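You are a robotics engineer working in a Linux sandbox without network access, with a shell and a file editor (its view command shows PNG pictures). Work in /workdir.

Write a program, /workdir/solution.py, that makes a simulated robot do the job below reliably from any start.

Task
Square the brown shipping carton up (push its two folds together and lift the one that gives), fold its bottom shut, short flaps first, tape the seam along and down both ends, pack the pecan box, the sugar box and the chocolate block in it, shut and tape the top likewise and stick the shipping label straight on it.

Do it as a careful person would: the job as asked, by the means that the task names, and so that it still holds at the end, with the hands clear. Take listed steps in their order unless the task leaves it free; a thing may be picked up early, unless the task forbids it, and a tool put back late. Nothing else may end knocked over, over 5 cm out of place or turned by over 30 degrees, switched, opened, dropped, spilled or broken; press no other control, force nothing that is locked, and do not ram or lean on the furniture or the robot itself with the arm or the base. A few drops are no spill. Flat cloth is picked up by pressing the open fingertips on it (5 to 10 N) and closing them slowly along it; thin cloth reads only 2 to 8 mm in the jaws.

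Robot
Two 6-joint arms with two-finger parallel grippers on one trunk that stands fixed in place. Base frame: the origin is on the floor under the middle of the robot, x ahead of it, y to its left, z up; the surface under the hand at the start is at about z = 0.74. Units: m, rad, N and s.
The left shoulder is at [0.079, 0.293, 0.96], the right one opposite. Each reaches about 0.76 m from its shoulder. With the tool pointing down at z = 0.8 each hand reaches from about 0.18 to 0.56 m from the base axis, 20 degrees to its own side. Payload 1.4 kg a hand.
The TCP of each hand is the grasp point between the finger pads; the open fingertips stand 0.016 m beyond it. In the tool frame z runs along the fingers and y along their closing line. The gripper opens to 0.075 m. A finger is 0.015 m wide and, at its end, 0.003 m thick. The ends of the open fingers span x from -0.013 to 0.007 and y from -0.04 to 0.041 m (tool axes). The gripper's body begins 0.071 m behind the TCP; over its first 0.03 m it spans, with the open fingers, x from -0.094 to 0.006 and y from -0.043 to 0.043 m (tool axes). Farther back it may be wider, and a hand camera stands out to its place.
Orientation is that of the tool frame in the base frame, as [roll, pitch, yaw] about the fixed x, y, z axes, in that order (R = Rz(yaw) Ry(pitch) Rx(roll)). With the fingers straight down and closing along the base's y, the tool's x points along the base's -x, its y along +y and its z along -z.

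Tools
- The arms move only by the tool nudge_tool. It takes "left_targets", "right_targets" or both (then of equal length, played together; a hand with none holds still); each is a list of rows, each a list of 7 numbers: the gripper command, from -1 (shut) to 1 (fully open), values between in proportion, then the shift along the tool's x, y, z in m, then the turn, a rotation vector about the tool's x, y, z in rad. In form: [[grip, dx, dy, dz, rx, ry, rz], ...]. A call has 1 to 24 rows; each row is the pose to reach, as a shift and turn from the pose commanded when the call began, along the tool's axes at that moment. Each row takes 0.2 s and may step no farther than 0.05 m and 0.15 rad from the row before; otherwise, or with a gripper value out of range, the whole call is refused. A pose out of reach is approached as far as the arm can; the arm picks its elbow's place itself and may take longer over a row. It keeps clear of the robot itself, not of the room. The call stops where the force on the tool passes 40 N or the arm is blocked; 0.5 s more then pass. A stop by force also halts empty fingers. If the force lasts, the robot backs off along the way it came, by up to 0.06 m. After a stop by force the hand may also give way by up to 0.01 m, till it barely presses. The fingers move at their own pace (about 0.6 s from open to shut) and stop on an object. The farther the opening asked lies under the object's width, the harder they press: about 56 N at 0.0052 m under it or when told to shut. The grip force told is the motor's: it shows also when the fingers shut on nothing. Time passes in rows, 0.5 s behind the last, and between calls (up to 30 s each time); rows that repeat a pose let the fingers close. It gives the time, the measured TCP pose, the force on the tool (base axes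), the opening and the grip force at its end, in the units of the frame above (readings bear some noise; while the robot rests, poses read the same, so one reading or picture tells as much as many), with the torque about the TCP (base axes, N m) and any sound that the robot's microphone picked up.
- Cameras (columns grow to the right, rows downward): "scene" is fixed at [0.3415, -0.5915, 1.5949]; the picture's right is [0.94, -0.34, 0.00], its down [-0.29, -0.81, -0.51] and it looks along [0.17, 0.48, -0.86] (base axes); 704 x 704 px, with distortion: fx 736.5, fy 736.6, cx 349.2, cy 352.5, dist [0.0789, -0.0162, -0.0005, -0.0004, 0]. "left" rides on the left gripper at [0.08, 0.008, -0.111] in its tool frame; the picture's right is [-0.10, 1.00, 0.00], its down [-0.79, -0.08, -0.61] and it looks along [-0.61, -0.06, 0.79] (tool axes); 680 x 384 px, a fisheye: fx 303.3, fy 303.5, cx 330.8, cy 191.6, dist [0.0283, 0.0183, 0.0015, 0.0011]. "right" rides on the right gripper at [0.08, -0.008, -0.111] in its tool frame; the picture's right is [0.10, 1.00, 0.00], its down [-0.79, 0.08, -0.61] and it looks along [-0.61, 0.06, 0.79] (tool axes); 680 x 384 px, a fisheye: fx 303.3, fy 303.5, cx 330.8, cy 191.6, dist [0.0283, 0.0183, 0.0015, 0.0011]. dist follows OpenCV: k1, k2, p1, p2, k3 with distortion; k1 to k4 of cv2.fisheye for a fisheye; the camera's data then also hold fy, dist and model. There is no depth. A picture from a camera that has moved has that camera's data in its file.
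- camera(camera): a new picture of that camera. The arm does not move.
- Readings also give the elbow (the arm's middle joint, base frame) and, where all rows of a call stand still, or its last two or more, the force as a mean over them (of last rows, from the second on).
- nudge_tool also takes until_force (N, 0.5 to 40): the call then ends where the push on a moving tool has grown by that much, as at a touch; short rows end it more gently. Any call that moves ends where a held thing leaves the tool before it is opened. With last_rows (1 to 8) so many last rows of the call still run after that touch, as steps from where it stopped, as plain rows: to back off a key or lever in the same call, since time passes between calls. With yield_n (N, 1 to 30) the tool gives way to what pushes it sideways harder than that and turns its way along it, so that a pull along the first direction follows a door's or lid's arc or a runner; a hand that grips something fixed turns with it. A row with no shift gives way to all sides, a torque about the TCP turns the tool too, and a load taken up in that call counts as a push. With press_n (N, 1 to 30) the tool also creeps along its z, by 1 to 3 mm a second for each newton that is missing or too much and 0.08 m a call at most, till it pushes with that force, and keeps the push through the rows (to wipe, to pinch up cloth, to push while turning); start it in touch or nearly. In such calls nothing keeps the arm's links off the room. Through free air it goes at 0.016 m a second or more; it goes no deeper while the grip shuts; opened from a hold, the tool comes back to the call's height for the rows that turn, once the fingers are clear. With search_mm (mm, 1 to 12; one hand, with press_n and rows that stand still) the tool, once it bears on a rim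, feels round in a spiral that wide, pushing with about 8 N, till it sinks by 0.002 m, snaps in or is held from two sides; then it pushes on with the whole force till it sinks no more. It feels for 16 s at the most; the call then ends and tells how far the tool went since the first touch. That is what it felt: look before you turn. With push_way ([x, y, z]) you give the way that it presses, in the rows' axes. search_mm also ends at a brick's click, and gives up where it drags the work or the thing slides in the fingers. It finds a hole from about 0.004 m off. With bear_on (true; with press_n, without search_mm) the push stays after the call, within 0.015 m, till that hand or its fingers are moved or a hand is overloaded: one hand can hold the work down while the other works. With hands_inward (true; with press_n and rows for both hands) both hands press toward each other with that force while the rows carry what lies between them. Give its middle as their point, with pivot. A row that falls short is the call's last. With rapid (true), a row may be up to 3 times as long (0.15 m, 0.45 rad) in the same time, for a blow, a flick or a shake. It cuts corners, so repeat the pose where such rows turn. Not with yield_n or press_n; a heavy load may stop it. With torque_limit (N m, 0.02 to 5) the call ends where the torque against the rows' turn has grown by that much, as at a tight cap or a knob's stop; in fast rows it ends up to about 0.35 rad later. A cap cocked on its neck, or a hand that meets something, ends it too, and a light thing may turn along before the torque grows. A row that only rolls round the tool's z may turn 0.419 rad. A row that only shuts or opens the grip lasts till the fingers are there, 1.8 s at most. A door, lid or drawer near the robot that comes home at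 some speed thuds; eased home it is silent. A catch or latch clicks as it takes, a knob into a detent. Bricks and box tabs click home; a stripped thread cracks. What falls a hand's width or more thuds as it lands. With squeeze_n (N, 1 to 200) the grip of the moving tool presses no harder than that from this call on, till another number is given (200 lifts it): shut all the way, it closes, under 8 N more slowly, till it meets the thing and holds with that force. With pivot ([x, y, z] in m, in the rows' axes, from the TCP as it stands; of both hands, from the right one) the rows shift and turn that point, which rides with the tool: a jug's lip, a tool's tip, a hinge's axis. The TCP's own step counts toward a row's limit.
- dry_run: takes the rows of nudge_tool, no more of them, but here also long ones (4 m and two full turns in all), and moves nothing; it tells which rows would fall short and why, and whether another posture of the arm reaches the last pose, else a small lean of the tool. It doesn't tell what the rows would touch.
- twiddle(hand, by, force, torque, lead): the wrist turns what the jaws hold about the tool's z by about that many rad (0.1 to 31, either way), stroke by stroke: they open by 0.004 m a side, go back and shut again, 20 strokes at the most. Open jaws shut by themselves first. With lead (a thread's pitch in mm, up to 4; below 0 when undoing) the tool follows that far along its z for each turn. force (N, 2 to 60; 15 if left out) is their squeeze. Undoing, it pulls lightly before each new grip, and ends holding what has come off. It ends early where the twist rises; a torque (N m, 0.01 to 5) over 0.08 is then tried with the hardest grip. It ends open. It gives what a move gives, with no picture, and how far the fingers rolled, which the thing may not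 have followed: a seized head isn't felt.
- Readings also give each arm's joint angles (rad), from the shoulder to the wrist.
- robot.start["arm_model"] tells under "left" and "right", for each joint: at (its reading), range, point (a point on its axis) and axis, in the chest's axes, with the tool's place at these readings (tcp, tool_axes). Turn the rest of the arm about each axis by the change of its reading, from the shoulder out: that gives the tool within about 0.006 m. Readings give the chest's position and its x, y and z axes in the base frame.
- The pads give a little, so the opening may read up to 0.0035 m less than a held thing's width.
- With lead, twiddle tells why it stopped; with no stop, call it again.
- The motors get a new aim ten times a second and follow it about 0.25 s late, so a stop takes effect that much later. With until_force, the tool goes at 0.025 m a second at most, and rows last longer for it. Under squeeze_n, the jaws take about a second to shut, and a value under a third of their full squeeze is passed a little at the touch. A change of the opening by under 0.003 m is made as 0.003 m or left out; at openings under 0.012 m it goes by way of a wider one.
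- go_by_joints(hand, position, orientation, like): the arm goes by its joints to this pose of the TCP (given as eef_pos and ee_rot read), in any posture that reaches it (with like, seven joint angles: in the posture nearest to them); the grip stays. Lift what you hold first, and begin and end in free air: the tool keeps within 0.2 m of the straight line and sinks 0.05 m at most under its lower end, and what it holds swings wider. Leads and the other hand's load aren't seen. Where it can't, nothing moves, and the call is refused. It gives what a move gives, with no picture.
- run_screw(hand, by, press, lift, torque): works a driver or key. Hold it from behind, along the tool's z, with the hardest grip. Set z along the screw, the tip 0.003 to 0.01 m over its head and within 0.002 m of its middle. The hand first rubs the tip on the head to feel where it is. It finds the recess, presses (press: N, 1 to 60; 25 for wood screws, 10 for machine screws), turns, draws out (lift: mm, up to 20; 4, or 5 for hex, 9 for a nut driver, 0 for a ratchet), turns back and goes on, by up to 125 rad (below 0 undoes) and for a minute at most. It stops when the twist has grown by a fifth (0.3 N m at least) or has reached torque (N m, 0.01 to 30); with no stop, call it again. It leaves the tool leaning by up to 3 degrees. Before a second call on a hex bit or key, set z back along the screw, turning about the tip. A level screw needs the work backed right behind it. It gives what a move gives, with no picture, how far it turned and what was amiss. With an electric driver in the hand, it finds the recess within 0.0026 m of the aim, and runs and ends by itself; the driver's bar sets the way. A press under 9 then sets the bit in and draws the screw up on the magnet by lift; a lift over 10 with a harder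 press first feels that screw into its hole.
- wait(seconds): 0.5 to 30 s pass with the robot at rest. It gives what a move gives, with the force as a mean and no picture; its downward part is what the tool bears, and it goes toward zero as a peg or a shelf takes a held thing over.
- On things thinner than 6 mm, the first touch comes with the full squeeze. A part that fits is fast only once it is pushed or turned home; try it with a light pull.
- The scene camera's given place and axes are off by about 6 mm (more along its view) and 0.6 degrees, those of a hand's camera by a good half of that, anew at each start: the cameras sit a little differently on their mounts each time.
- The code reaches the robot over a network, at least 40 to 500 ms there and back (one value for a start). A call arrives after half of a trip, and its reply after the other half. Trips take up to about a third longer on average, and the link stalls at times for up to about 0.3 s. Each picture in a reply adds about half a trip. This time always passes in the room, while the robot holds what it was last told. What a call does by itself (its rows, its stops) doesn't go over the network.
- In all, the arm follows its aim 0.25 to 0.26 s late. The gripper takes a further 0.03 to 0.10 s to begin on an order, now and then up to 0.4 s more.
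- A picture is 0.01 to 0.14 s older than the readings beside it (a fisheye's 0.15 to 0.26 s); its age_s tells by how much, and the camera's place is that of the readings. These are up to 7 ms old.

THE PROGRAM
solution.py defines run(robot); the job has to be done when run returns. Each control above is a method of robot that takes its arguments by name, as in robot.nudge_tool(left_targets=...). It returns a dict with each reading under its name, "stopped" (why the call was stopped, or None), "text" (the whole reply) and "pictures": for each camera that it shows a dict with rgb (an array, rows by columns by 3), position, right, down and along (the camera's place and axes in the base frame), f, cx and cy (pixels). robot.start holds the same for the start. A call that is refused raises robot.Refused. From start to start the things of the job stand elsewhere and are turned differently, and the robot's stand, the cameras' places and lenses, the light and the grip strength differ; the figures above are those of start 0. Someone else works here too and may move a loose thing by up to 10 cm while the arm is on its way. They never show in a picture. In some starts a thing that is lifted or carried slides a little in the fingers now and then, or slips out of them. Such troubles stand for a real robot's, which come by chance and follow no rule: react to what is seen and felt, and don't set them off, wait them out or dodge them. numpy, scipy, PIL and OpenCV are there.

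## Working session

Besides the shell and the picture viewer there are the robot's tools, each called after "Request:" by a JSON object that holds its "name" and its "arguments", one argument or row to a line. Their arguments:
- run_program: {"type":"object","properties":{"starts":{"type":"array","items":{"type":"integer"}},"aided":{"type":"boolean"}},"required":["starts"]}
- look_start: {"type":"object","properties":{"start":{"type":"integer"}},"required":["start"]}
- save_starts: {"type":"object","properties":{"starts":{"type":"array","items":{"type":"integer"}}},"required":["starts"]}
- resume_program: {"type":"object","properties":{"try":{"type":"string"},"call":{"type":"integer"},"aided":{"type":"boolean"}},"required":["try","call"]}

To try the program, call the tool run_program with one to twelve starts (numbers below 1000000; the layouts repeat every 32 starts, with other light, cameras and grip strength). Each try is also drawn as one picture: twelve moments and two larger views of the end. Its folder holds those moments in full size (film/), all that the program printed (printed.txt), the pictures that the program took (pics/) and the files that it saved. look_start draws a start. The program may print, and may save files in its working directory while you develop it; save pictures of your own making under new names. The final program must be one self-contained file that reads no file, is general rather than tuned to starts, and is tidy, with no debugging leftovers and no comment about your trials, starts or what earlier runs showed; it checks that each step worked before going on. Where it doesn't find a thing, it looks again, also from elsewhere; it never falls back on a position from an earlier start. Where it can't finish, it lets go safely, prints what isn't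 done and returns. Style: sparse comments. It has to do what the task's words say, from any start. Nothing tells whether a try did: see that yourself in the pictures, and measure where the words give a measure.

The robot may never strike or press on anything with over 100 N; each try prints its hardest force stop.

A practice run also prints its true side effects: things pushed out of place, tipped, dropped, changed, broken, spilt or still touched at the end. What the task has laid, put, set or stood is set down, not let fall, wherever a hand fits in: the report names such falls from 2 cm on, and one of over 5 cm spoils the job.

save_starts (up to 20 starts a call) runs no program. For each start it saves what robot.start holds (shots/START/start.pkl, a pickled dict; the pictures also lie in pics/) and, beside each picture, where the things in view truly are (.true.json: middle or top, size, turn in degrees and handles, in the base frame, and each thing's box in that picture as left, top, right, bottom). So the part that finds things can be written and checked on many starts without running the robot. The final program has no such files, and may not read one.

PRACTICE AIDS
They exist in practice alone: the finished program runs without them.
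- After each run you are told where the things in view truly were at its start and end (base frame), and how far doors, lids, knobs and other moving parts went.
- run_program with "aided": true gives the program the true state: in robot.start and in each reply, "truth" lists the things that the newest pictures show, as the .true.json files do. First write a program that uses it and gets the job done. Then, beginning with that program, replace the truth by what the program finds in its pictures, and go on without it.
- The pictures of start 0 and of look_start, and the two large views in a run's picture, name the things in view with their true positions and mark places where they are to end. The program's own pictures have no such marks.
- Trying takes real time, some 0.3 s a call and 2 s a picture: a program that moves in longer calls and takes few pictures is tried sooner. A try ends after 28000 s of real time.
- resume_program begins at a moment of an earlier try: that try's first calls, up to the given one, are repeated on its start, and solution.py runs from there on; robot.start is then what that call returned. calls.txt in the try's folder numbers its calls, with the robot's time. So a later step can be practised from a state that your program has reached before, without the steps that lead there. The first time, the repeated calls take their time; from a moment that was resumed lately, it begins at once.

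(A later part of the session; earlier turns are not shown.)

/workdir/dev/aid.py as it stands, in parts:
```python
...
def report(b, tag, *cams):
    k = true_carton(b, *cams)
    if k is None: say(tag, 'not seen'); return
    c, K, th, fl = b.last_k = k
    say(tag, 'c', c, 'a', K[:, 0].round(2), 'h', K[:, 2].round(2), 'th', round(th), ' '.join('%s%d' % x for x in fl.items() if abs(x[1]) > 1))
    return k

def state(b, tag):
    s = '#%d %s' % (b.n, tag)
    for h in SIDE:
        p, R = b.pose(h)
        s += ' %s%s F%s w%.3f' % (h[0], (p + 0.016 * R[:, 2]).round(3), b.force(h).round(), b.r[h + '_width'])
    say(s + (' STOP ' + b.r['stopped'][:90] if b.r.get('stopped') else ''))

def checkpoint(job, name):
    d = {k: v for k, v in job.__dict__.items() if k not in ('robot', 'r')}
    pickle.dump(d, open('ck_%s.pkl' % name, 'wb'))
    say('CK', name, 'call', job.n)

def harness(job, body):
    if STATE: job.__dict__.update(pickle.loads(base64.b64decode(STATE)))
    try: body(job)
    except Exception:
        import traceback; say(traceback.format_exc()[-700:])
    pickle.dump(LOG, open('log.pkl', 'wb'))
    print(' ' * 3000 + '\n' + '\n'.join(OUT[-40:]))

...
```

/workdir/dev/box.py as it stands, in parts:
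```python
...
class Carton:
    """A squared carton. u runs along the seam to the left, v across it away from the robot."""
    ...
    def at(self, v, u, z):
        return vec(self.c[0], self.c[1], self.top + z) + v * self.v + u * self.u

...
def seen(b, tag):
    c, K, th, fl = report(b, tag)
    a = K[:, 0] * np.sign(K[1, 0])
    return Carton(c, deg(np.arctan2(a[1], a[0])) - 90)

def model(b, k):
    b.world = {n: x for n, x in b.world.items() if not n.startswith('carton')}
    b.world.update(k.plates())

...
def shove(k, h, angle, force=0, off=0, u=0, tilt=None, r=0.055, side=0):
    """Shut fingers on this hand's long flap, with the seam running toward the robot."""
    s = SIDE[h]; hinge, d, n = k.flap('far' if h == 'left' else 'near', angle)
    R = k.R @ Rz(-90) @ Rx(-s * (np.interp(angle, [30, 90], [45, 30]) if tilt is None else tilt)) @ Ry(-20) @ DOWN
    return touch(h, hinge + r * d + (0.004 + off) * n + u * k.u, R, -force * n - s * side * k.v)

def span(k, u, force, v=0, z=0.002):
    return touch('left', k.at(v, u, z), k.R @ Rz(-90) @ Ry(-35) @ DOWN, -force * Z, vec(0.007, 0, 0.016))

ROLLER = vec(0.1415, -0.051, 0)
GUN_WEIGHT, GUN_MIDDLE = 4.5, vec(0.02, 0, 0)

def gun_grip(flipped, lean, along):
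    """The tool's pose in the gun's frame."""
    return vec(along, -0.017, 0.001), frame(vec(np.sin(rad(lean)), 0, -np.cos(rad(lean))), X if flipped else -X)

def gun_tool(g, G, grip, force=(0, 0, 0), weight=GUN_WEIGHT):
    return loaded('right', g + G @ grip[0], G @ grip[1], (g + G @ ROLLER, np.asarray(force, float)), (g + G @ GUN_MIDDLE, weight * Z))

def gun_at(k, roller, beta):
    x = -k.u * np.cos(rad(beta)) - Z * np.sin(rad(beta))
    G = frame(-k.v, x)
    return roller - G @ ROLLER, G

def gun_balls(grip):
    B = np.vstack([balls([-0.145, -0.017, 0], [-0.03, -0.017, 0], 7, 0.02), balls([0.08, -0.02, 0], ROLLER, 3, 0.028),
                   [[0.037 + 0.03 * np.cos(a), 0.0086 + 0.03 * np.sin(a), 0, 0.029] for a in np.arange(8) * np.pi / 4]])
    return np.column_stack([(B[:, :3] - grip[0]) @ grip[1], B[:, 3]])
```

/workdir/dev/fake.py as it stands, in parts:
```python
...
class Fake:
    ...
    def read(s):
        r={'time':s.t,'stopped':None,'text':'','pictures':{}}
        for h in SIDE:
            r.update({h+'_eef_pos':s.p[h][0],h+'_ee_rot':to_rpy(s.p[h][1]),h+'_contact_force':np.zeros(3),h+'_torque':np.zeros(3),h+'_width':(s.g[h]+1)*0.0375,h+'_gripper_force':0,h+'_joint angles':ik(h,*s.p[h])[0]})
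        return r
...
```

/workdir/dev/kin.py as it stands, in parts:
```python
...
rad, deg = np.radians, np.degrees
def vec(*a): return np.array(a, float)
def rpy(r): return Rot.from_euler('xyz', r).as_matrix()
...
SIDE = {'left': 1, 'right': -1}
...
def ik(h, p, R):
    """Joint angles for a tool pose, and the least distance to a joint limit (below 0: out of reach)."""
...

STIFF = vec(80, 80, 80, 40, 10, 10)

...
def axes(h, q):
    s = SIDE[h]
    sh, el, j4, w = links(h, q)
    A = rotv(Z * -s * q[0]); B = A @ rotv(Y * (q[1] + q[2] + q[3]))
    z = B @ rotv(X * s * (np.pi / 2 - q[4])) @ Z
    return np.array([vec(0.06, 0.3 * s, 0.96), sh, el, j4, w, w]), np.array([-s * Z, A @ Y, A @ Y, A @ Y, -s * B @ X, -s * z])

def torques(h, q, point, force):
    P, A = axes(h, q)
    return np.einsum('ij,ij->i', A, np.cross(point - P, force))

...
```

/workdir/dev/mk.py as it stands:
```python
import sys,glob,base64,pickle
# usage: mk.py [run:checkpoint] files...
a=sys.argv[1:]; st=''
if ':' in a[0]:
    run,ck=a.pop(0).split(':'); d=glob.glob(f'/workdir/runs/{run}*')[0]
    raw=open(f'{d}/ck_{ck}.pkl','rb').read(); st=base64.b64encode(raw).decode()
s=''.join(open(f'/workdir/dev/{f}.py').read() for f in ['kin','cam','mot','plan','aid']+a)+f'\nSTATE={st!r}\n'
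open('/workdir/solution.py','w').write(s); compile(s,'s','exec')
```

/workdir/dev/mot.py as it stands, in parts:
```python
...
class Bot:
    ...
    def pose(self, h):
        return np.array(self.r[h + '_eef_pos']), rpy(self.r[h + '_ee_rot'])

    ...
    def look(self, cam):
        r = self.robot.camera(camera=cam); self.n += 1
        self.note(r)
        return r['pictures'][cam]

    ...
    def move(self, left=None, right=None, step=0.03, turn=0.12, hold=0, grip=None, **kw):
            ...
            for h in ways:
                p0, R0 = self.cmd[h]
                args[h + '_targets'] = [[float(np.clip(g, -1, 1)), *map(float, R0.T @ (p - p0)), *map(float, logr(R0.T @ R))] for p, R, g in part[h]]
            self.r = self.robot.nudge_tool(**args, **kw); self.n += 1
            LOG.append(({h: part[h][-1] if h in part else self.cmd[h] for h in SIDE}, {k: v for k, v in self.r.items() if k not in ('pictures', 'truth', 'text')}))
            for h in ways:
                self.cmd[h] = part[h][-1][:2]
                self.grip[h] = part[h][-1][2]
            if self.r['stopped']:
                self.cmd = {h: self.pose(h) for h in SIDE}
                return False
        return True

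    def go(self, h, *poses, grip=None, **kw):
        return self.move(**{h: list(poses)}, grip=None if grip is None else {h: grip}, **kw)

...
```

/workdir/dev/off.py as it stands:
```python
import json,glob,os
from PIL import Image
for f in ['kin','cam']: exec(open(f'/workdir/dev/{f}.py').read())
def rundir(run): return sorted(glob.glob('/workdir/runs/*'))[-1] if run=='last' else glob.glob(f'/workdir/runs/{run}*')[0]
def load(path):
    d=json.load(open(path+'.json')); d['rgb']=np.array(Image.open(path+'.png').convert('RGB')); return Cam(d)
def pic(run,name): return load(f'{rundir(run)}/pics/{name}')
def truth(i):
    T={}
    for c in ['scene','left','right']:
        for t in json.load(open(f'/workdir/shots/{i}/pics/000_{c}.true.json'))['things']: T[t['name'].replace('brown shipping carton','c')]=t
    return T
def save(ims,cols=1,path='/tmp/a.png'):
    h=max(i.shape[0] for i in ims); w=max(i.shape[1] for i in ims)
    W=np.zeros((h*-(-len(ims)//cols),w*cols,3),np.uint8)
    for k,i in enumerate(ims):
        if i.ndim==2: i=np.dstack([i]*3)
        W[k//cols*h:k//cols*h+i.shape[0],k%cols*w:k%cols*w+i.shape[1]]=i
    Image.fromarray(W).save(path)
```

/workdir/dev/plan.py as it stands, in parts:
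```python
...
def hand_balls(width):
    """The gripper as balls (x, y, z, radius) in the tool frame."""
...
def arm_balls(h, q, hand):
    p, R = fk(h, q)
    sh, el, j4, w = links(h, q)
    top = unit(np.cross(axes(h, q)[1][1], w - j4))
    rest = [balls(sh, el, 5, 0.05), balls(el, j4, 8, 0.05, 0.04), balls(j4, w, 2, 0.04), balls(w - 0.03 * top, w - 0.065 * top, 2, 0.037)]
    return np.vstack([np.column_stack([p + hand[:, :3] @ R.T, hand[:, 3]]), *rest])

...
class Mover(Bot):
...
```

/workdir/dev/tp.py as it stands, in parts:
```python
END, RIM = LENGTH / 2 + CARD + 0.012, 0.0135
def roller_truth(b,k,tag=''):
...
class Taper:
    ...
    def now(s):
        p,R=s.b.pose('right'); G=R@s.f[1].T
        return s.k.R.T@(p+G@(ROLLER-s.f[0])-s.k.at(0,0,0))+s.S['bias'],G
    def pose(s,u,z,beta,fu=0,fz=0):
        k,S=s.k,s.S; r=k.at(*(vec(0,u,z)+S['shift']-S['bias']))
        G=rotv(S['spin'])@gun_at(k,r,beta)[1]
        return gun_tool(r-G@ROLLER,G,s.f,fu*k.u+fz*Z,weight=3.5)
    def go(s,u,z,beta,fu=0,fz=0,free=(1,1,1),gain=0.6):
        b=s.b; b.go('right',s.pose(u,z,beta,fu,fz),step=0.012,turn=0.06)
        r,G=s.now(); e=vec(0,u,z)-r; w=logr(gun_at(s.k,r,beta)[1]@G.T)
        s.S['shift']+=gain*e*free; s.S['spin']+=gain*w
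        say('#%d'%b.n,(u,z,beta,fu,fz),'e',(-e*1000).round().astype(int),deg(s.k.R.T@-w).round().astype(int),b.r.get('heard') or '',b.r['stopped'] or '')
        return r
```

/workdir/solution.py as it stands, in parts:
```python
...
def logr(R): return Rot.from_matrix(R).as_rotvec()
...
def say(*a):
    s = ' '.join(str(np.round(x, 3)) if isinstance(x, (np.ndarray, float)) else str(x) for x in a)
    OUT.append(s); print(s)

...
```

View /tmp/a.png

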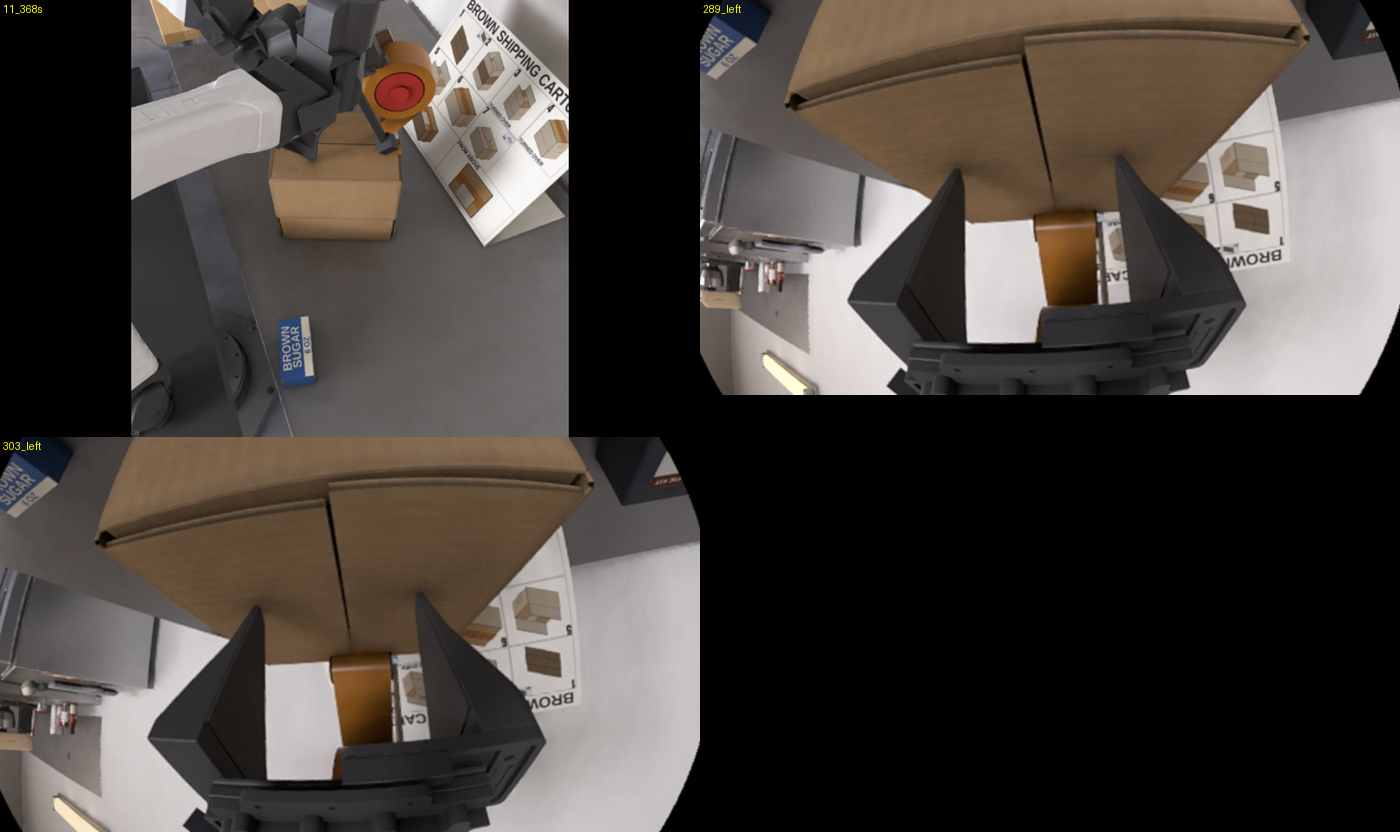

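```bash
cd /workdir; cat > /tmp/t3.py <<'E'
exec(open('/workdir/dev/off.py').read())
for f in ['mot','plan','box']: exec(open(f'/workdir/dev/{f}.py').read())
k=Carton([0.454,-0.004,0.876],66.5); f=gun_grip(True,10,-0.05)
L=pickle.load(open(rundir('040')+'/log.pkl','rb'))
def gap(l,r,wl=0.075,gun=False):
    A=arm_balls('left',ik('left',*l[:2])[0],hand_balls(wl)); hb=hand_balls(0.022)
    if gun: hb=np.vstack([hb,gun_balls(f)])
    B=arm_balls('right',ik('right',*r[:2])[0],hb)
    D=np.linalg.norm(A[:,None,:3]-B[None,:,:3],axis=-1)-A[:,None,3]-B[None,:,3]
    i,j=np.unravel_index(D.argmin(),D.shape); return round(D.min(),3),int(i),int(j),round(ik('left',*l[:2])[1],2),round(ik('right',*r[:2])[1],2)
for c,r in L[-14:-8]:
    m={h:(np.array(r[h+'_eef_pos']),rpy(r[h+'_ee_rot'])) for h in SIDE}
    print(gap(c['left'],c['right']),gap(m['left'],m['right']))
print(len(hand_balls(0.07)))
def gun(u,z,beta,fu=0,fz=0): return gun_tool(*gun_at(k,k.at(0,u,z+0.025),beta),f,fu*k.u+fz*Z,3.5)
for su in (0.03,0.07):
  for beta in (65,80): print('span',su,beta,gap(span(k,su,0),gun(-0.105,0.0135,beta,1,-6)))
for u0 in (-0.05,0,0.05):
 for tilt in (35,50):
  l=shove(k,'left',90,15,r=0.025,tilt=tilt,u=u0)
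  print(u0,tilt,[gap(l,gun(*w),0,True) for w in ((-0.1,0.0135,75,2,-6),(0,0.0135,60,2,-6),(0.1,0.0135,45,2,-6),(0.1255,-0.04,40,-7,-2))])
E
python3 /tmp/t3.py
```

```text
(np.float64(0.062), 82, 34, np.float64(0.88), np.float64(0.81)) (np.float64(0.037), 82, 41, np.float64(0.94), np.float64(0.8))
(np.float64(0.054), 82, 34, np.float64(0.88), np.float64(0.8)) (np.float64(0.038), 82, 41, np.float64(0.94), np.float64(0.8))
(np.float64(0.024), 82, 33, np.float64(0.88), np.float64(0.85)) (np.float64(0.016), 82, 41, np.float64(0.94), np.float64(0.84))
(np.float64(0.013), 82, 33, np.float64(0.88), np.float64(0.88)) (np.float64(0.003), 82, 41, np.float64(0.94), np.float64(0.88))
(np.float64(0.115), 78, 44, np.float64(0.59), np.float64(0.88)) (np.float64(0.002), 82, 41, np.float64(0.9), np.float64(0.88))
(np.float64(0.112), 78, 44, np.float64(0.59), np.float64(0.95)) (np.float64(0.003), 82, 41, np.float64(0.9), np.float64(0.88))
66
span 0.03 65 (np.float64(0.013), 82, 42, np.float64(0.92), np.float64(0.83))
span 0.03 80 (np.float64(0.074), 82, 36, np.float64(0.92), np.float64(0.68))
span 0.07 65 (np.float64(0.049), 82, 43, np.float64(0.96), np.float64(0.83))
span 0.07 80 (np.float64(0.112), 82, 64, np.float64(0.96), np.float64(0.68))
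-0.05 35 [(np.float64(0.062), 53, 75, np.float64(0.3), np.float64(0.72)), (np.float64(0.067), 55, 74, np.float64(0.3), np.float64(1.1)), (np.float64(0.065), 72, 80, np.float64(0.3), np.float64(0.86)), (np.float64(0.077), 70, 69, np.float64(0.3), np.float64(0.66))]
-0.05 50 [(np.float64(0.085), 54, 75, np.float64(0.43), np.float64(0.72)), (np.float64(0.088), 55, 75, np.float64(0.43), np.float64(1.1)), (np.float64(0.085), 72, 80, np.float64(0.43), np.float64(0.86)), (np.float64(0.093), 69, 67, np.float64(0.43), np.float64(0.66))]
0 35 [(np.float64(0.072), 51, 74, np.float64(0.59), np.float64(0.72)), (np.float64(0.053), 55, 74, np.float64(0.59), np.float64(1.1)), (np.float64(0.069), 70, 68, np.float64(0.59), np.float64(0.86)), (np.float64(0.069), 70, 66, np.float64(0.59), np.float64(0.66))]
0 50 [(np.float64(0.093), 27, 75, np.float64(0.69), np.float64(0.72)), (np.float64(0.075), 13, 75, np.float64(0.69), np.float64(1.1)), (np.float64(0.085), 70, 68, np.float64(0.69), np.float64(0.86)), (np.float64(0.081), 69, 66, np.float64(0.69), np.float64(0.66))]
0.05 35 [(np.float64(0.094), 29, 75, np.float64(0.7), np.float64(0.72)), (np.float64(0.061), 53, 74, np.float64(0.7), np.float64(1.1)), (np.float64(0.063), 55, 74, np.float64(0.7), np.float64(0.86)), (np.float64(0.078), 72, 66, np.float64(0.7), np.float64(0.66))]
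0.05 50 [(np.float64(0.111), 29, 75, np.float64(0.78), np.float64(0.72)), (np.float64(0.077), 19, 75, np.float64(0.78), np.float64(1.1)), (np.float64(0.08), 13, 75, np.float64(0.78), np.float64(0.86)), (np.float64(0.086), 69, 66, np.float64(0.78), np.float64(0.66))]
```

```bash
cd /workdir; python3 - <<'E'
s=open('dev/mot.py').read()
s=s.replace("""            if self.r['stopped']:
                self.cmd = {h: self.pose(h) for h in SIDE}""","""            short = [v for k, v in self.r.items() if 'out of reach' in k]
            if short: raise RuntimeError(short[0])
            if self.r['stopped']:
                self.cmd = {h: self.pose(h) for h in SIDE}""")
open('dev/mot.py','w').write(s)
E
cat > dev/e18.py <<'E'
def body(b):
    k=seen(b,'start'); k.angles.update(left=90,right=90,near=90,far=90); model(b,k); T=Taper(b,k)
    W=(1,0,1); P=(1,1,0)
    for z in (-0.03,-0.015): T.go(-END,z,85,7,1.5,free=W)
    T.go(-END,-0.005,85,1.5,1.5,free=W)
    T.go(-END+0.003,RIM+0.002,85,1,1.5,free=(1,0,0)); T.go(-0.11,RIM,85,1,-1,free=(1,0,0))
    for f in (3,6): T.go(-0.107,RIM,85,1,-f,free=P)
    T.go(-0.095,RIM,85,2,-6,free=P)
    b.go('left',span(k,0.04,0,z=0.015),(*span(k,0.06,0,v=0.05,z=0.03),-1),shove(k,'left',90,off=0.02,r=0.025,tilt=40,u=0.02),shove(k,'left',90,17,r=0.025,tilt=40,u=0.02),step=0.015)
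    state(b,'aside'); report(b,'aside','scene'); checkpoint(b,'aside')
    for u in np.arange(-0.075,0.106,0.02): T.go(round(float(u),3),RIM,round(np.interp(u,[-0.095,0.1],[80,42])),2,-6,free=P)
    roller_truth(b,k); b.look('left'); report(b,'end','scene'); checkpoint(b,'end')
    T.go(0.113,RIM,40,1,-1.5,free=P); T.go(END+0.002,RIM-0.002,40,1,-1,free=(1,0,0)); T.go(END+0.002,-0.007,40,1,-1.5,free=(1,0,1))
    for f in (3,7): T.go(END,-0.007,40,-f,-1,free=W)
    for z in (-0.02,-0.035,-0.05): T.go(END,z,40,-7,-2,free=W)
    roller_truth(b,k); b.look('left'); report(b,'down','scene'); checkpoint(b,'down')
def run(robot): harness(Mover(robot),body)
E
python3 dev/mk.py 040:wall box tp e18 && python3 dev/fake.py | grep -v '^#'
```

```text
CK aside call 239
CK end call 250
CK down call 259
```

Request:
{"name": "resume_program", "arguments": {
  "try": "040_start27",
  "call": 230,
  "aided": true
}}

```text
start 27: the program ran to its end; ended at 386 s after 35 calls; force stops 0; side effects: kit carton back bottom is still touched; kit tape gun is still touched; picture: runs/041_start27/film.png
truly, at the start (base frame, m): brown shipping carton middle [0.425, 0.1, 0.742], turned -90.0 degrees; pecan box middle [0.436, 0.316, 0.762], turned 87.0 degrees; brown shipping carton inside top [0.375, 0.1, 0.823], turned -90.0 degrees; sugar box middle [0.275, -0.273, 0.762], turned 75.0 degrees; chocolate block middle [0.29, 0.36, 0.753], turned -92.0 degrees; shipping label middle [0.518, 0.31, 0.815], turned -90.0 degrees; brown shipping carton back bottom flap middle [0.329, -0.06, 0.751], turned to 0.0 degrees (shut 90.0, open 0.0); brown shipping carton right bottom flap middle [0.333, -0.09, 0.745], turned to -0.0 degrees (shut 90.0, open 0.0); brown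 shipping carton left bottom flap middle [0.333, 0.13, 0.748], turned to 0.0 degrees (shut 90.0, open 0.0); brown shipping carton back wall middle [0.425, -0.06, 0.751], turned to 178.0 degrees (shut 90.0, open 0.0); brown shipping carton front bottom flap middle [0.329, 0.1, 0.742], turned to 0.0 degrees (shut 90.0, open 0.0); brown shipping carton left wall middle [0.425, 0.13, 0.748], turned to 2.0 degrees (shut 90.0, open 0.0); label feeder middle [0.544, 0.31, 0.777], turned -90.0 degrees; brown shipping carton right wall middle [0.425, -0.09, 0.745], turned to 2.0 degrees (shut 90.0, open 0.0); brown shipping carton left top flap middle [0.517, 0.13, 0.748], turned to 0.0 degrees (shut 90.0, open 0.0); brown shipping carton back top flap middle [0.521, -0.06, 0.751], turned to 0.0 degrees (shut 90.0, open 0.0)
truly, at the end (base frame, m): brown shipping carton middle [0.303, -0.019, 0.876], turned -41.0 degrees; pecan box middle [0.436, 0.316, 0.762], turned 87.0 degrees; brown shipping carton inside top [0.357, 0.043, 0.925], turned -41.0 degrees; sugar box middle [0.275, -0.273, 0.762], turned 75.0 degrees; chocolate block middle [0.29, 0.36, 0.753], turned -92.0 degrees; shipping label middle [0.518, 0.31, 0.815], turned -90.0 degrees; brown shipping carton back bottom flap middle [0.389, 0.07, 0.93], turned to 90.3 degrees (shut 90.0, open 0.0); brown shipping carton back wall middle [0.415, 0.1, 0.874], turned to 92.4 degrees (shut 90.0, open 0.0); red tape gun middle [0.381, 0.041, 1.061], turned -22.0 degrees; brown shipping carton right bottom flap middle [0.414, -0.004, 0.926], turned to 91.1 degrees (shut 90.0, open 0.0); brown shipping carton front bottom flap middle [0.33, 0.012, 0.931], turned to 90.1 degrees (shut 90.0, open 0.0); brown shipping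 carton left bottom flap middle [0.305, 0.087, 0.924], turned to 93.4 degrees (shut 90.0, open 0.0); brown shipping carton right wall middle [0.444, -0.033, 0.875], turned to 87.6 degrees (shut 90.0, open 0.0); brown shipping carton left wall middle [0.274, 0.114, 0.875], turned to 87.6 degrees (shut 90.0, open 0.0); brown shipping carton right top flap middle [0.442, -0.034, 0.782], turned to -0.0 degrees (shut 90.0, open 0.0); brown shipping carton front top flap middle [0.3, -0.022, 0.78], turned to -2.9 degrees (shut 90.0, open 0.0)
truly, parts that move: brown shipping carton back bottom flap turns from 90 (shut) to 0 (open) degrees: 0 at the start, 0 to 90.4 on the way, 90.3 at the end; brown shipping carton right bottom flap turns from 90 (shut) to 0 (open) degrees: -0 at the start, -0 to 91.3 on the way, 91.1 at the end; brown shipping carton left bottom flap turns from 90 (shut) to 0 (open) degrees: 0 at the start, 0 to 93.6 on the way, 93.4 at the end; brown shipping carton back wall turns from 90 (shut) to 0 (open) degrees: 178 at the start, 87.7 to 178 on the way, 92.4 at the end; brown shipping carton front bottom flap turns from 90 (shut) to 0 (open) degrees: 0 at the start, 0 to 90.3 on the way, 90.1 at the end; brown shipping carton left wall turns from 90 (shut) to 0 (open) degrees: 2 at the start, 2 to 92.3 on the way, 87.6 at the end; brown shipping carton right wall turns from 90 (shut) to 0 (open) degrees: 2 at the start, 2 to 92.3 on the way, 87.6 at the end; brown shipping carton left top flap turns from 90 (shut) to 0 (open) degrees: 0 at the start, 0 to 0 on the way, -0 at the end
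                                                                                                                                                                                                                                                   
start c [ 0.453 -0.007  0.876] a [-0.92  0.4   0.  ] h [-0. -0. -1.] th 92 bb90 fb90 ft4 lb94 rb91
#232 (-0.1255, -0.03, 85, 7, 1.5) e [9 4 8] [-1 -1  1] rip 
#233 (-0.1255, -0.015, 85, 7, 1.5) e [6 4 9] [-1 -1  1] rip 
#234 (-0.1255, -0.005, 85, 1.5, 1.5) e [-9 -2  1] [-1  1 -1]  
#235 (-0.1225, 0.0155, 85, 1, 1.5) e [-10   8  -2] [ 1  2 -1]  
#236 (-0.11, 0.0135, 85, 1, -1) e [ -2 -10  -8] [-1  0 -1] rip 
#237 (-0.107, 0.0135, 85, 1, -3) e [ -4 -13 -10] [-1  1 -1]  
#238 (-0.107, 0.0135, 85, 1, -6) e [ -8 -18 -33] [-1  2 -2]  
#239 (-0.095, 0.0135, 85, 2, -6) e [ -4 -28 -39] [-2  1 -2] rip 
#240 aside l[0.454 0.058 0.93 ] F[-3.  3. 19.] w0.000 r[ 0.55  -0.036  1.102] F[ 2.  0. -4.] w0.022
aside c [0.395 0.014 0.876] a [-0.9   0.44  0.  ] h [-0. -0. -1.] th 91 bb90 fb90 lb93 rb91
CK aside call 241
#242 (-0.075, 0.0135, 76, 2, -6) e [ -7  15 -44] [ 4  2 -1]  
#243 (-0.055, 0.0135, 72, 2, -6) e [ -6  -2 -42] [ 0  1 -1]  
#244 (-0.035, 0.0135, 68, 2, -6) e [ -7 -19 -37] [-2  0 -3]  
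#245 (-0.015, 0.0135, 64, 2, -6) e [ -6 -30 -25] [-4 -1 -4]  
#246 (0.005, 0.0135, 61, 2, -6) e [-12 -36 -22] [-4  0 -5] rip 
#247 (0.025, 0.0135, 57, 2, -6) e [-16 -33 -21] [-4  1 -5]  
#248 (0.045, 0.0135, 53, 2, -6) e [46 67  1] [ 3 -6 12] rip 
#249 (0.065, 0.0135, 49, 2, -6) e [33 73  2] [ 8 -4 11] snap 
#250 (0.085, 0.0135, 45, 2, -6) e [15 33 -1] [ 4 -2  4]  
#251 (0.105, 0.0135, 42, 2, -6) e [ 8 11 -3] [ 1 -1  2] rip 
    true v-0.003 u0.098 z0.013 b40 s1
end c [0.356 0.038 0.876] a [-0.76  0.65  0.  ] h [-0.01 -0.01 -1.  ] th 88 bb90 fb90 lb93 rb91
CK end call 254
#255 (0.113, 0.0135, 40, 1, -1.5) e [-11 -13  -2] [-2  2 -1] rip 
#256 (0.1275, 0.0115, 40, 1, -1) e [-11 -13  -1] [-2  2 -1]  
#257 (0.1275, -0.007, 40, 1, -1.5) e [  2 -15  16] [-1 -2 -1]  
#258 (0.1255, -0.007, 40, -3, -1) e [-12 -41  16] [-5  0 -4] rip 
#259 (0.1255, -0.007, 40, -7, -1) e [-28 -78  16] [-7  2 -7]  
#260 (0.1255, -0.02, 40, -7, -2) e [ -5 -95  28] [-5 -2 -4] snap, rip 
#261 (0.1255, -0.035, 40, -7, -2) e [  19 -106   43] [-5 -6 -2]  
#262 (0.1255, -0.05, 40, -7, -2) e [  36 -118   58] [-6 -9  0]  
    true v0.019 u-0.007 z0.011 b32 s-1
down c [0.359 0.04  0.875] a [-0.76  0.65  0.  ] h [-0.01 -0.01 -1.  ] th 88 bb90 fb90 ft-3 lb93 rb91
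CK down call 265
```

```bash
cd /workdir; cat > /tmp/t4.py <<'E'
import sys
exec(open('/workdir/dev/off.py').read())
for f in ['mot','plan','box']: exec(open(f'/workdir/dev/{f}.py').read())
A=[];B=[]
for run in ['039','040','041']:
  for cmd,r in pickle.load(open(rundir(run)+'/log.pkl','rb')):
    if any('reach' in k for k in r): break
    p,R=np.array(r['right_eef_pos']),rpy(r['right_ee_rot'])
    q=ik('right',p,R)[0]; dq=ik('right',*cmd['right'][:2])[0]-q
    P,Ax=axes('right',q)
    tau=torques('right',q,p,-np.array(r['right_contact_force']))-Ax@np.array(r['right_torque'])
    A.append(dq);B.append(tau)
    if run=='040': print(np.round(dq*1000).astype(int),np.round(tau,2),np.round(np.delete(r['right_joint angles'],2)-q,3))
A=np.array(A);B=np.array(B)
for j in range(6):
    c=np.polyfit(A[:,j],B[:,j],1); print(j,c.round(2),np.std(B[:,j]-np.polyval(c,A[:,j])).round(3),B[:,j].std().round(2))
E
python3 /tmp/t4.py
```

```text
[  2 -26 -22 -70 -20 -13] [-0.43 -2.2  -1.63 -0.75 -0.07 -0.15] [-0.001  0.    -0.     0.     0.001  0.   ]
[  3 -36 -20 -73 -20 -10] [ 0.81 -1.96 -0.68  0.05 -0.7   0.1 ] [ 0.    -0.001  0.001  0.     0.001  0.   ]
[  1 -41 -16 -86 -21 -11] [ 0.58 -2.43 -1.5  -0.54 -0.46 -0.05] [ 0.001 -0.001  0.001 -0.    -0.001  0.002]
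[  3 -44 -11 -76 -16 -12] [-0.05 -1.55 -1.12 -0.48 -0.14 -0.11] [ 0.     0.002 -0.002  0.001  0.    -0.001]
[ 12 -39  -9 -47 -49  24] [ 1.07 -1.75 -0.53  0.07 -0.74  0.36] [-0.001  0.    -0.002  0.001 -0.001 -0.001]
[ 24 -39  -4  -7 -88  64] [ 2.07 -2.21 -0.79  0.11 -1.06  0.68] [-0.001  0.     0.    -0.001 -0.001  0.001]
[  32  -37   -6   43 -128  102] [ 2.07 -2.48 -1.42  0.02 -0.98  1.19] [-0.     0.     0.001 -0.001  0.001  0.002]
[  29  -43   -9   39 -126  107] [ 1.45 -2.73 -1.02  0.26 -1.13  1.  ] [-0.001 -0.001 -0.    -0.    -0.001  0.001]
[  25  -41   -8   48 -123  104] [ 1.25 -2.25 -1.08  0.16 -0.83  1.  ] [ 0.    -0.001  0.003 -0.002  0.001  0.002]
[  0 -29 -19 -22 -25   6] [-0.02 -1.86 -1.23 -0.36 -0.22  0.1 ] [-0.     0.001 -0.     0.001  0.    -0.001]
[  4 -40 -15 -61 -10 -12] [ 0.61 -1.41 -1.16 -0.52 -0.22 -0.06] [ 0.001 -0.002  0.003  0.     0.002 -0.   ]
[  5 -22   4 -31  -1 -11] [ 0.57 -0.48 -0.    0.01 -0.3   0.01] [ 0.001  0.    -0.002  0.001 -0.    -0.002]
[  4  -1   5 -15  14 -22] [ 0.33  0.35  0.72  0.25 -0.18 -0.1 ] [ 0.001  0.001 -0.001  0.001 -0.002 -0.   ]
[-5 25  4 22  7 -9] [-0.29  1.64  1.31  0.45  0.19 -0.1 ] [ 0.001  0.     0.001  0.    -0.    -0.001]
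[10 14 10 61  4  7] [ 0.29  1.87  2.04  0.98 -0.14  0.3 ] [ 0.001  0.    -0.001 -0.     0.002 -0.002]
[ 7  4 16 67  0 22] [ 0.2   0.83  0.93  0.5  -0.08  0.23] [-0.  0. -0. -0.  0. -0.]
0 [72.91 -0.05] 0.436 1.32
1 [59.89  0.11] 0.527 1.45
2 [79.74  0.02] 0.599 1.15
3 [8.06 0.08] 0.277 0.5
4 [ 8.86 -0.05] 0.262 0.63
5 [9.52 0.06] 0.15 0.54
```

```bash
cd /workdir; cat > /tmp/t4.py <<'E'
import sys
exec(open('/workdir/dev/off.py').read())
for f in ['mot','plan','box']: exec(open(f'/workdir/dev/{f}.py').read())
for h in SIDE:
 A=[];B=[]
 for run in ['027','030','032','033','034','035','036','039','040','041']:
  for cmd,r in pickle.load(open(rundir(run)+'/log.pkl','rb')):
    if any('reach' in k for k in r) or r['stopped']: break
    p,R=np.array(r[h+'_eef_pos']),rpy(r[h+'_ee_rot'])
    q=ik(h,p,R)[0]; dq=ik(h,*cmd[h][:2])[0]-q
    P,Ax=axes(h,q)
    tau=torques(h,q,p,-np.array(r[h+'_contact_force']))-Ax@np.array(r[h+'_torque'])
    A.append(dq);B.append(tau)
 A=np.array(A);B=np.array(B)
 for j in range(6):
    c=np.polyfit(A[:,j],B[:,j],1); print(h,j,c.round(2),np.std(B[:,j]-np.polyval(c,A[:,j])).round(3),B[:,j].std().round(2),np.abs(A[:,j]).max().round(2))
 i=np.argsort(A[:,3])[::12]; print(np.c_[A[i,3],B[i,3]].T.round(2))
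E
python3 /tmp/t4.py
```

```text
left 0 [74.44 -0.04] 0.362 1.07 0.06
left 1 [74.87  0.02] 0.6 2.89 0.1
left 2 [72.64  0.06] 0.514 1.73 0.06
left 3 [ 9.52 -0.08] 0.297 0.59 0.12
left 4 [10.21 -0.02] 0.129 0.68 0.19
left 5 [9.01 0.  ] 0.054 0.2 0.05
[[-0.12 -0.11 -0.02 -0.    0.    0.    0.    0.01  0.01  0.02  0.04  0.06  0.06  0.08  0.09  0.09  0.09]
 [-1.3  -0.98 -0.01  0.13  0.1   0.   -0.32 -0.05 -0.18  0.09  0.51  0.05  0.09  1.44  1.08  0.47  0.65]]
right 0 [73.59 -0.03] 0.384 1.37 0.11
right 1 [67.45  0.1 ] 0.616 1.96 0.1
right 2 [72.43  0.09] 0.553 1.39 0.07
right 3 [10.08 -0.01] 0.293 0.52 0.16
right 4 [ 9.22 -0.01] 0.173 0.5 0.28
right 5 [9.91 0.  ] 0.096 0.35 0.21
[[-0.11 -0.07 -0.05 -0.02 -0.01 -0.01 -0.   -0.    0.    0.    0.01  0.01  0.01  0.02  0.04  0.06  0.14]
 [-1.15 -1.13 -0.18 -0.34 -0.42  0.07  0.04 -0.16 -0.29 -0.16 -0.08 -0.08  0.53  0.41  0.02  0.58  1.89]]
```

```bash
cd /workdir; sed -i 's/STIFF = vec(80, 80, 80, 40, 10, 10)/STIFF = vec(80, 80, 80, 10, 10, 10)/' dev/kin.py; cat > /tmp/t2.py <<'E'
import sys
exec(open('/workdir/dev/off.py').read())
for f in ['mot','plan','box']: exec(open(f'/workdir/dev/{f}.py').read())
k=Carton([0.454,-0.004,0.876],66.5); f=gun_grip(True,10,-0.05)
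def dat(cmd,r):
    p,R=np.array(r['right_eef_pos']),rpy(r['right_ee_rot']); G=R@f[1].T; g=p-G@f[0]
    q=ik('right',p,R)[0]; return g,G,q,(ik('right',*cmd['right'][:2])[0]-q)*STIFF
Ls={run:pickle.load(open(rundir(run)+'/log.pkl','rb')) for run in ['032','038','039','040']+sys.argv[1:]}
free=[Ls['032'][-1],Ls['038'][-1],*Ls['039'][:2],*Ls['040'][1:4]]
W=1/vec(0.3,0.5,0.5,0.06,0.04,0.04)
A=[];B=[]
for c,r in free:
    g,G,q,tau=dat(c,r); t0=torques('right',q,g,Z)
    A.append(np.column_stack([t0]+[torques('right',q,g+G[:,i],Z)-t0 for i in range(3)])*W[:,None]); B.append(tau*W)
x=np.linalg.lstsq(np.vstack(A),np.hstack(B),rcond=None)[0]; print('weight',x[0],'com',x[1:]/x[0]); print(((np.hstack(B)-np.vstack(A)@x).reshape(-1,6)/W).round(2))
for run in sys.argv[1:]:
  for cmd,r in Ls[run]:
    if any('reach' in k for k in r): break
    g,G,q,tau=dat(cmd,r); ro=g+G@ROLLER
    J=np.column_stack([torques('right',q,ro,e) for e in (k.v,k.u,Z)])
    tau=tau-torques('right',q,g+G@x[1:]/x[0],x[0]*Z)
    F=np.linalg.lstsq(J*W[:,None],tau*W,rcond=None)[0]
    d=ro-k.at(0,0,0)
    print('vuz',np.round([d@k.v+0.006,d@k.u-0.002,d[2]-0.016],3),'beta %.0f'%(deg(np.arctan2(-G[2,0],-G[:,0]@k.u))),'F',F.round(1),'res',(tau-J@F).round(2),r.get('heard',''))
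print(q,(J.T@(J/STIFF[:,None])*1000).round(1))
E
python3 /tmp/t2.py 040 041
```

```text
weight 4.4332071377674795 com [ 0.0286  0.0027 -0.0009]
[[ 0.   -0.52 -0.07  0.08  0.    0.01]
 [ 0.4   0.34 -0.07  0.11 -0.02 -0.02]
 [ 0.23 -1.04  1.3  -0.03 -0.04 -0.  ]
 [ 0.24 -1.35  1.01  0.05 -0.03 -0.06]
 [ 0.24 -0.39  0.25  0.04 -0.02 -0.  ]
 [ 0.09 -0.72  0.62 -0.07 -0.04  0.01]
 [ 0.24 -0.95  1.03  0.06 -0.01  0.01]]
vuz [-0.003 -0.142  0.021] beta 87 F [ 0.4  0.1 -0.8] res [-0.02  0.03 -0.25  0.02 -0.03 -0.03] 
vuz [-0.011 -0.134 -0.015] beta 88 F [ 0.1  0.1 -0.2] res [ 0.17 -0.47  0.19  0.02 -0.01 -0.02] 
vuz [-0.005 -0.138 -0.054] beta 87 F [0.1 0.  0.4] res [ 0.02 -0.5   0.79 -0.   -0.01 -0.01] 
vuz [-0.    -0.141 -0.047] beta 85 F [-0.1  0.1 -0.1] res [ 0.24 -0.99  0.97  0.01  0.   -0.02] 
vuz [ 0.004 -0.126 -0.042] beta 85 F [ 0.3  1.7 -0.2] res [ 0.11 -0.76  0.86  0.01 -0.02 -0.02] 
vuz [ 0.006 -0.124 -0.041] beta 85 F [ 0.6  3.5 -0.2] res [ 0.14 -0.9   0.77  0.03 -0.04 -0.05] 
vuz [ 0.009 -0.121 -0.041] beta 85 F [ 0.3  5.4 -0.2] res [ 0.12 -0.82  0.19  0.06 -0.09 -0.11] rip
vuz [ 0.007 -0.122 -0.023] beta 84 F [-0.4  5.4  0.8] res [ 0.13 -0.75  0.3   0.04 -0.06 -0.07] 
vuz [ 0.006 -0.121 -0.008] beta 84 F [-0.9  5.4  0.6] res [ 0.01 -0.59  0.34  0.04 -0.07 -0.08] rip
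vuz [-0.005 -0.124 -0.001] beta 84 F [-1.6  1.  -0.5] res [ 0.12 -0.19 -0.27  0.03 -0.02 -0.03] 
vuz [-0.009 -0.117  0.008] beta 81 F [-0.8  0.3 -0.3] res [ 0.5  -0.97  0.48  0.02  0.02 -0.01] 
vuz [ 0.003 -0.094  0.009] beta 76 F [-0.2  0.1 -3. ] res [ 0.39 -0.9   1.   -0.01  0.02  0.01] 
vuz [ 0.    -0.099  0.01 ] beta 70 F [ 0.9 -1.  -5.4] res [ 0.44 -0.55  0.32  0.01  0.01 -0.01] rip
vuz [ 0.003 -0.101  0.008] beta 70 F [ 1.  -0.8 -7.1] res [-0.44  0.61 -0.59  0.   -0.02 -0.  ] 
vuz [ 0.007 -0.098  0.01 ] beta 65 F [ 0.7 -0.4 -7.5] res [ 0.72 -0.51 -0.49  0.06 -0.   -0.04] 
vuz [ 0.006 -0.086  0.01 ] beta 64 F [-0.7  0.6 -6. ] res [ 0.59 -0.53  0.23  0.02  0.01 -0.02] rip
vuz [ 0.006 -0.122 -0.022] beta 84 F [-1.2  5.4  0.8] res [ 0.15 -0.67 -0.24  0.07 -0.09 -0.11] rip
vuz [ 0.003 -0.123 -0.006] beta 84 F [-1.1  5.3  0.3] res [ 0.06 -0.62  0.55  0.02 -0.04 -0.05] rip
vuz [-0.012 -0.129 -0.004] beta 84 F [-1.1  1.4 -0.4] res [ 0.14 -0.16 -0.08  0.01  0.01 -0.  ] 
vuz [-0.013 -0.115  0.013] beta 86 F [ 0.1  0.5 -0.4] res [-0.32  0.45 -0.29  0.01 -0.06 -0.04] 
vuz [-0.006 -0.121  0.005] beta 84 F [-0.3  1.2 -2.2] res [ 0.45 -0.86 -0.18  0.05 -0.03 -0.06] rip
vuz [-0.007 -0.121  0.003] beta 84 F [ 0.6  1.6 -3.1] res [-0.09  0.29 -0.67  0.03 -0.04 -0.04] 
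vuz [-0.011 -0.125 -0.019] beta 84 F [ 0.1  2.7 -1.6] res [-0.05  0.17 -0.24  0.01 -0.01 -0.01] 
vuz [-0.008 -0.124 -0.025] beta 83 F [-0.3  4.9  0.1] res [ 0.52 -0.67  0.42 -0.02  0.07  0.05] rip
vuz [-0.01  -0.065 -0.033] beta 91 F [-0.   1.2  0. ] res [ 0.1  -0.73  1.05 -0.01  0.02  0.01] 
vuz [-0.01  -0.061 -0.031] beta 80 F [ 0.5  3.7 -0.6] res [ 0.25 -1.16  0.7   0.05 -0.07 -0.09] 
vuz [-0.01  -0.058 -0.029] beta 72 F [ 0.7  4.6 -1.2] res [ 0.48 -0.92 -0.11  0.08 -0.05 -0.09] 
vuz [-0.01  -0.055 -0.023] beta 66 F [ 2.5  5.6 -2.9] res [-0.05 -1.72 -0.21  0.2  -0.19 -0.22] 
vuz [-0.009 -0.046 -0.012] beta 60 F [ 3.2  7.1 -3.6] res [ 0.04 -1.96  0.08  0.2  -0.17 -0.2 ] 
vuz [-0.015 -0.032 -0.009] beta 57 F [ 4.4  8.7 -4.3] res [ 0.44 -2.2  -0.3   0.26 -0.19 -0.24] rip
vuz [-0.02  -0.009 -0.007] beta 53 F [ 5.2 10.3 -4.5] res [ 0.86 -1.71 -0.08  0.22 -0.14 -0.2 ] 
vuz [0.043 0.111 0.015] beta 57 F [-0.2  4.8 -5.6] res [-1.88  0.07 -1.03 -0.   -0.04  0.04] rip
vuz [0.03  0.137 0.015] beta 57 F [-1.6  0.2 -5.5] res [ 0.27 -0.02  0.04  0.01 -0.   -0.02] snap
vuz [0.012 0.117 0.012] beta 49 F [-0.2 -0.8 -6.5] res [ 0.35  0.3   0.06  0.    0.   -0.01] 
vuz [0.005 0.115 0.01 ] beta 43 F [-1.7  0.3 -5.5] res [ 0.23  0.56  0.02 -0.01  0.01  0.  ] rip
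vuz [-0.015  0.099  0.012] beta 38 F [ 0.1 -1.  -3.6] res [ 0.31 -0.06 -0.17  0.07 -0.03 -0.04] rip
vuz [-0.014  0.113  0.011] beta 38 F [-1.5  1.4 -1.8] res [ 0.13  0.93 -0.2  -0.03  0.02  0.01] 
vuz [-0.001  0.112  0.009] beta 39 F [ 1.2 -0.7 -5.5] res [ 0.16  0.14  0.41 -0.   -0.   -0.01] 
vuz [-0.015  0.084  0.009] beta 35 F [ 0.8 -1.6 -5.4] res [ 0.02 -0.23 -0.23  0.03 -0.01 -0.01] rip
vuz [-0.031  0.047  0.009] beta 33 F [ 0.1 -0.8 -4.5] res [ 0.16 -0.11 -0.44  0.07 -0.02 -0.03] 
vuz [-0.009  0.03   0.008] beta 35 F [ 1.4 -0.7 -6.9] res [-0.17  0.39 -0.04 -0.06  0.02  0.03] snap, rip
vuz [0.016 0.018 0.008] beta 35 F [ 1.4 -0.5 -8.4] res [-0.1   0.27  0.18 -0.04  0.02  0.02] 
vuz [0.032 0.007 0.008] beta 34 F [  1.5  -0.8 -10.6] res [-0.    0.12  0.07 -0.01  0.    0.01] 
[ 1.0219 -0.1663  2.4635 -0.7762  1.5628 -0.9585] [[ 7.6  4.8  5.5]
 [ 4.8  8.3 -3.4]
 [ 5.5 -3.4 16.8]]
```

```bash
cd /workdir; sed -i 's/GUN_WEIGHT, GUN_MIDDLE = 4.5, vec(0.02, 0, 0)/GUN_WEIGHT, GUN_MIDDLE = 4.4, vec(0.029, 0.003, 0)/' dev/box.py
python3 - <<'E'
s=open('/workdir/dev/tp.py').read()
s=s.replace(",weight=3.5","")
a=s.index("    def go(s")
s=s[:a]+'''    def push(s):
        b=s.b; p,R=b.pose('right'); G=R@s.f[1].T; g=p-G@s.f[0]; q=ik('right',p,R)[0]
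        tau=(ik('right',*b.cmd['right'])[0]-q)*STIFF-torques('right',q,g+G@GUN_MIDDLE,GUN_WEIGHT*Z)
        W=1/vec(0.3,0.5,0.5,0.06,0.04,0.04)
        return np.linalg.lstsq(np.column_stack([torques('right',q,g+G@ROLLER,e)*W for e in s.k.R.T]),tau*W,rcond=None)[0]
    def go(s,u,z,beta,fu=0,fz=0,free=(1,1,1),gain=0.5):
        b=s.b; b.go('right',s.pose(u,z,beta,fu,fz),step=0.012,turn=0.06)
        r,G=s.now(); e=vec(0,u,z)-r; w=logr(gun_at(s.k,r,beta)[1]@G.T)
        s.S['shift']=np.clip(s.S['shift']+gain*e*free,-0.015,0.015); s.S['spin']=np.clip(s.S['spin']+gain*w,-0.05,0.05)
        say('%.3f %.3f %d'%(u,z,beta),(fu,fz),'e',(-e*1000).round().astype(int),'F',s.push().round(1),b.r.get('heard') or '',b.r['stopped'] or '')
        if np.abs(e).max()>0.03: raise RuntimeError('off')
        return r
'''
open('/workdir/dev/tp.py','w').write(s)
E
cat > dev/e18.py <<'E'
def body(b):
    k=seen(b,'start'); k.angles.update(left=90,right=90,near=90,far=90); model(b,k); T=Taper(b,k); T.S['bias']=vec(0.006,-0.002,-0.014)
    b.go('left',span(k,0.03,15))
    T.go(-0.145,0,85,gain=0); T.go(-0.14,-0.05,85); T.go(-0.14,-0.05,85)
    W=(1,0,1); P=(1,1,0)
    for f in (2,6): T.go(-END,-0.05,85,f,free=W)
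    roller_truth(b,k)
    for z in (-0.03,-0.012): T.go(-END,z,85,6,0.7,free=W)
    T.go(-END,-0.005,85,1,0.7,free=W)
    T.go(-END,RIM+0.007,85,0.3,0.7,free=(1,0,0)); r=T.go(-0.103,RIM+0.005,85,0.7,0.5)
    if r[1]<-0.11: r=T.go(-0.1,RIM+0.005,85,0.7,0.5)
    for f in (2,6): T.go(-0.103,RIM,85,0.5,-f,free=P)
    T.go(-0.09,RIM,85,0.7,-6,free=P); checkpoint(b,'top')
    b.go('left',span(k,0.04,0,z=0.015),(*span(k,0.06,0,v=0.05,z=0.03),-1),shove(k,'left',90,off=0.02,r=0.025,tilt=40,u=0.02),shove(k,'left',90,15,r=0.025,tilt=40,u=0.02),step=0.015)
    state(b,'aside'); report(b,'aside','scene'); checkpoint(b,'aside')
    for u in np.arange(-0.07,0.106,0.034): T.go(u,RIM,round(np.interp(u,[-0.095,0.1],[80,42])),0.7,-6,free=P)
    roller_truth(b,k); report(b,'end','scene'); checkpoint(b,'end')
    T.go(0.11,RIM,40,0.7,-1,free=P); T.go(END+0.007,RIM,40,0.7,-0.3,free=(1,0,0)); T.go(END+0.005,-0.012,40,0.5,-0.7)
    for f in (2,6): T.go(END,-0.012,40,-f,-0.5,free=W)
    for z in (-0.03,-0.05): T.go(END,z,40,-6,-0.7,free=W)
    roller_truth(b,k); b.look('left'); report(b,'down','scene'); checkpoint(b,'down')
def run(robot): harness(Mover(robot),body)
E
python3 dev/mk.py 038:gun box tp e18 && sed -i 's/raise RuntimeError(.off.)/raise RuntimeError("off") if "Fake" not in str(b.robot) else None/' /dev/null; sed 's/if np.abs(e).max()>0.03/if 0/' -i solution.py; python3 dev/fake.py | grep -v ' e \['; python3 dev/mk.py 038:gun box tp e18
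```

```text
CK top call 233
CK aside call 235
CK end call 241
CK down call 249
sed: couldn't edit /dev/null: not a regular file
```

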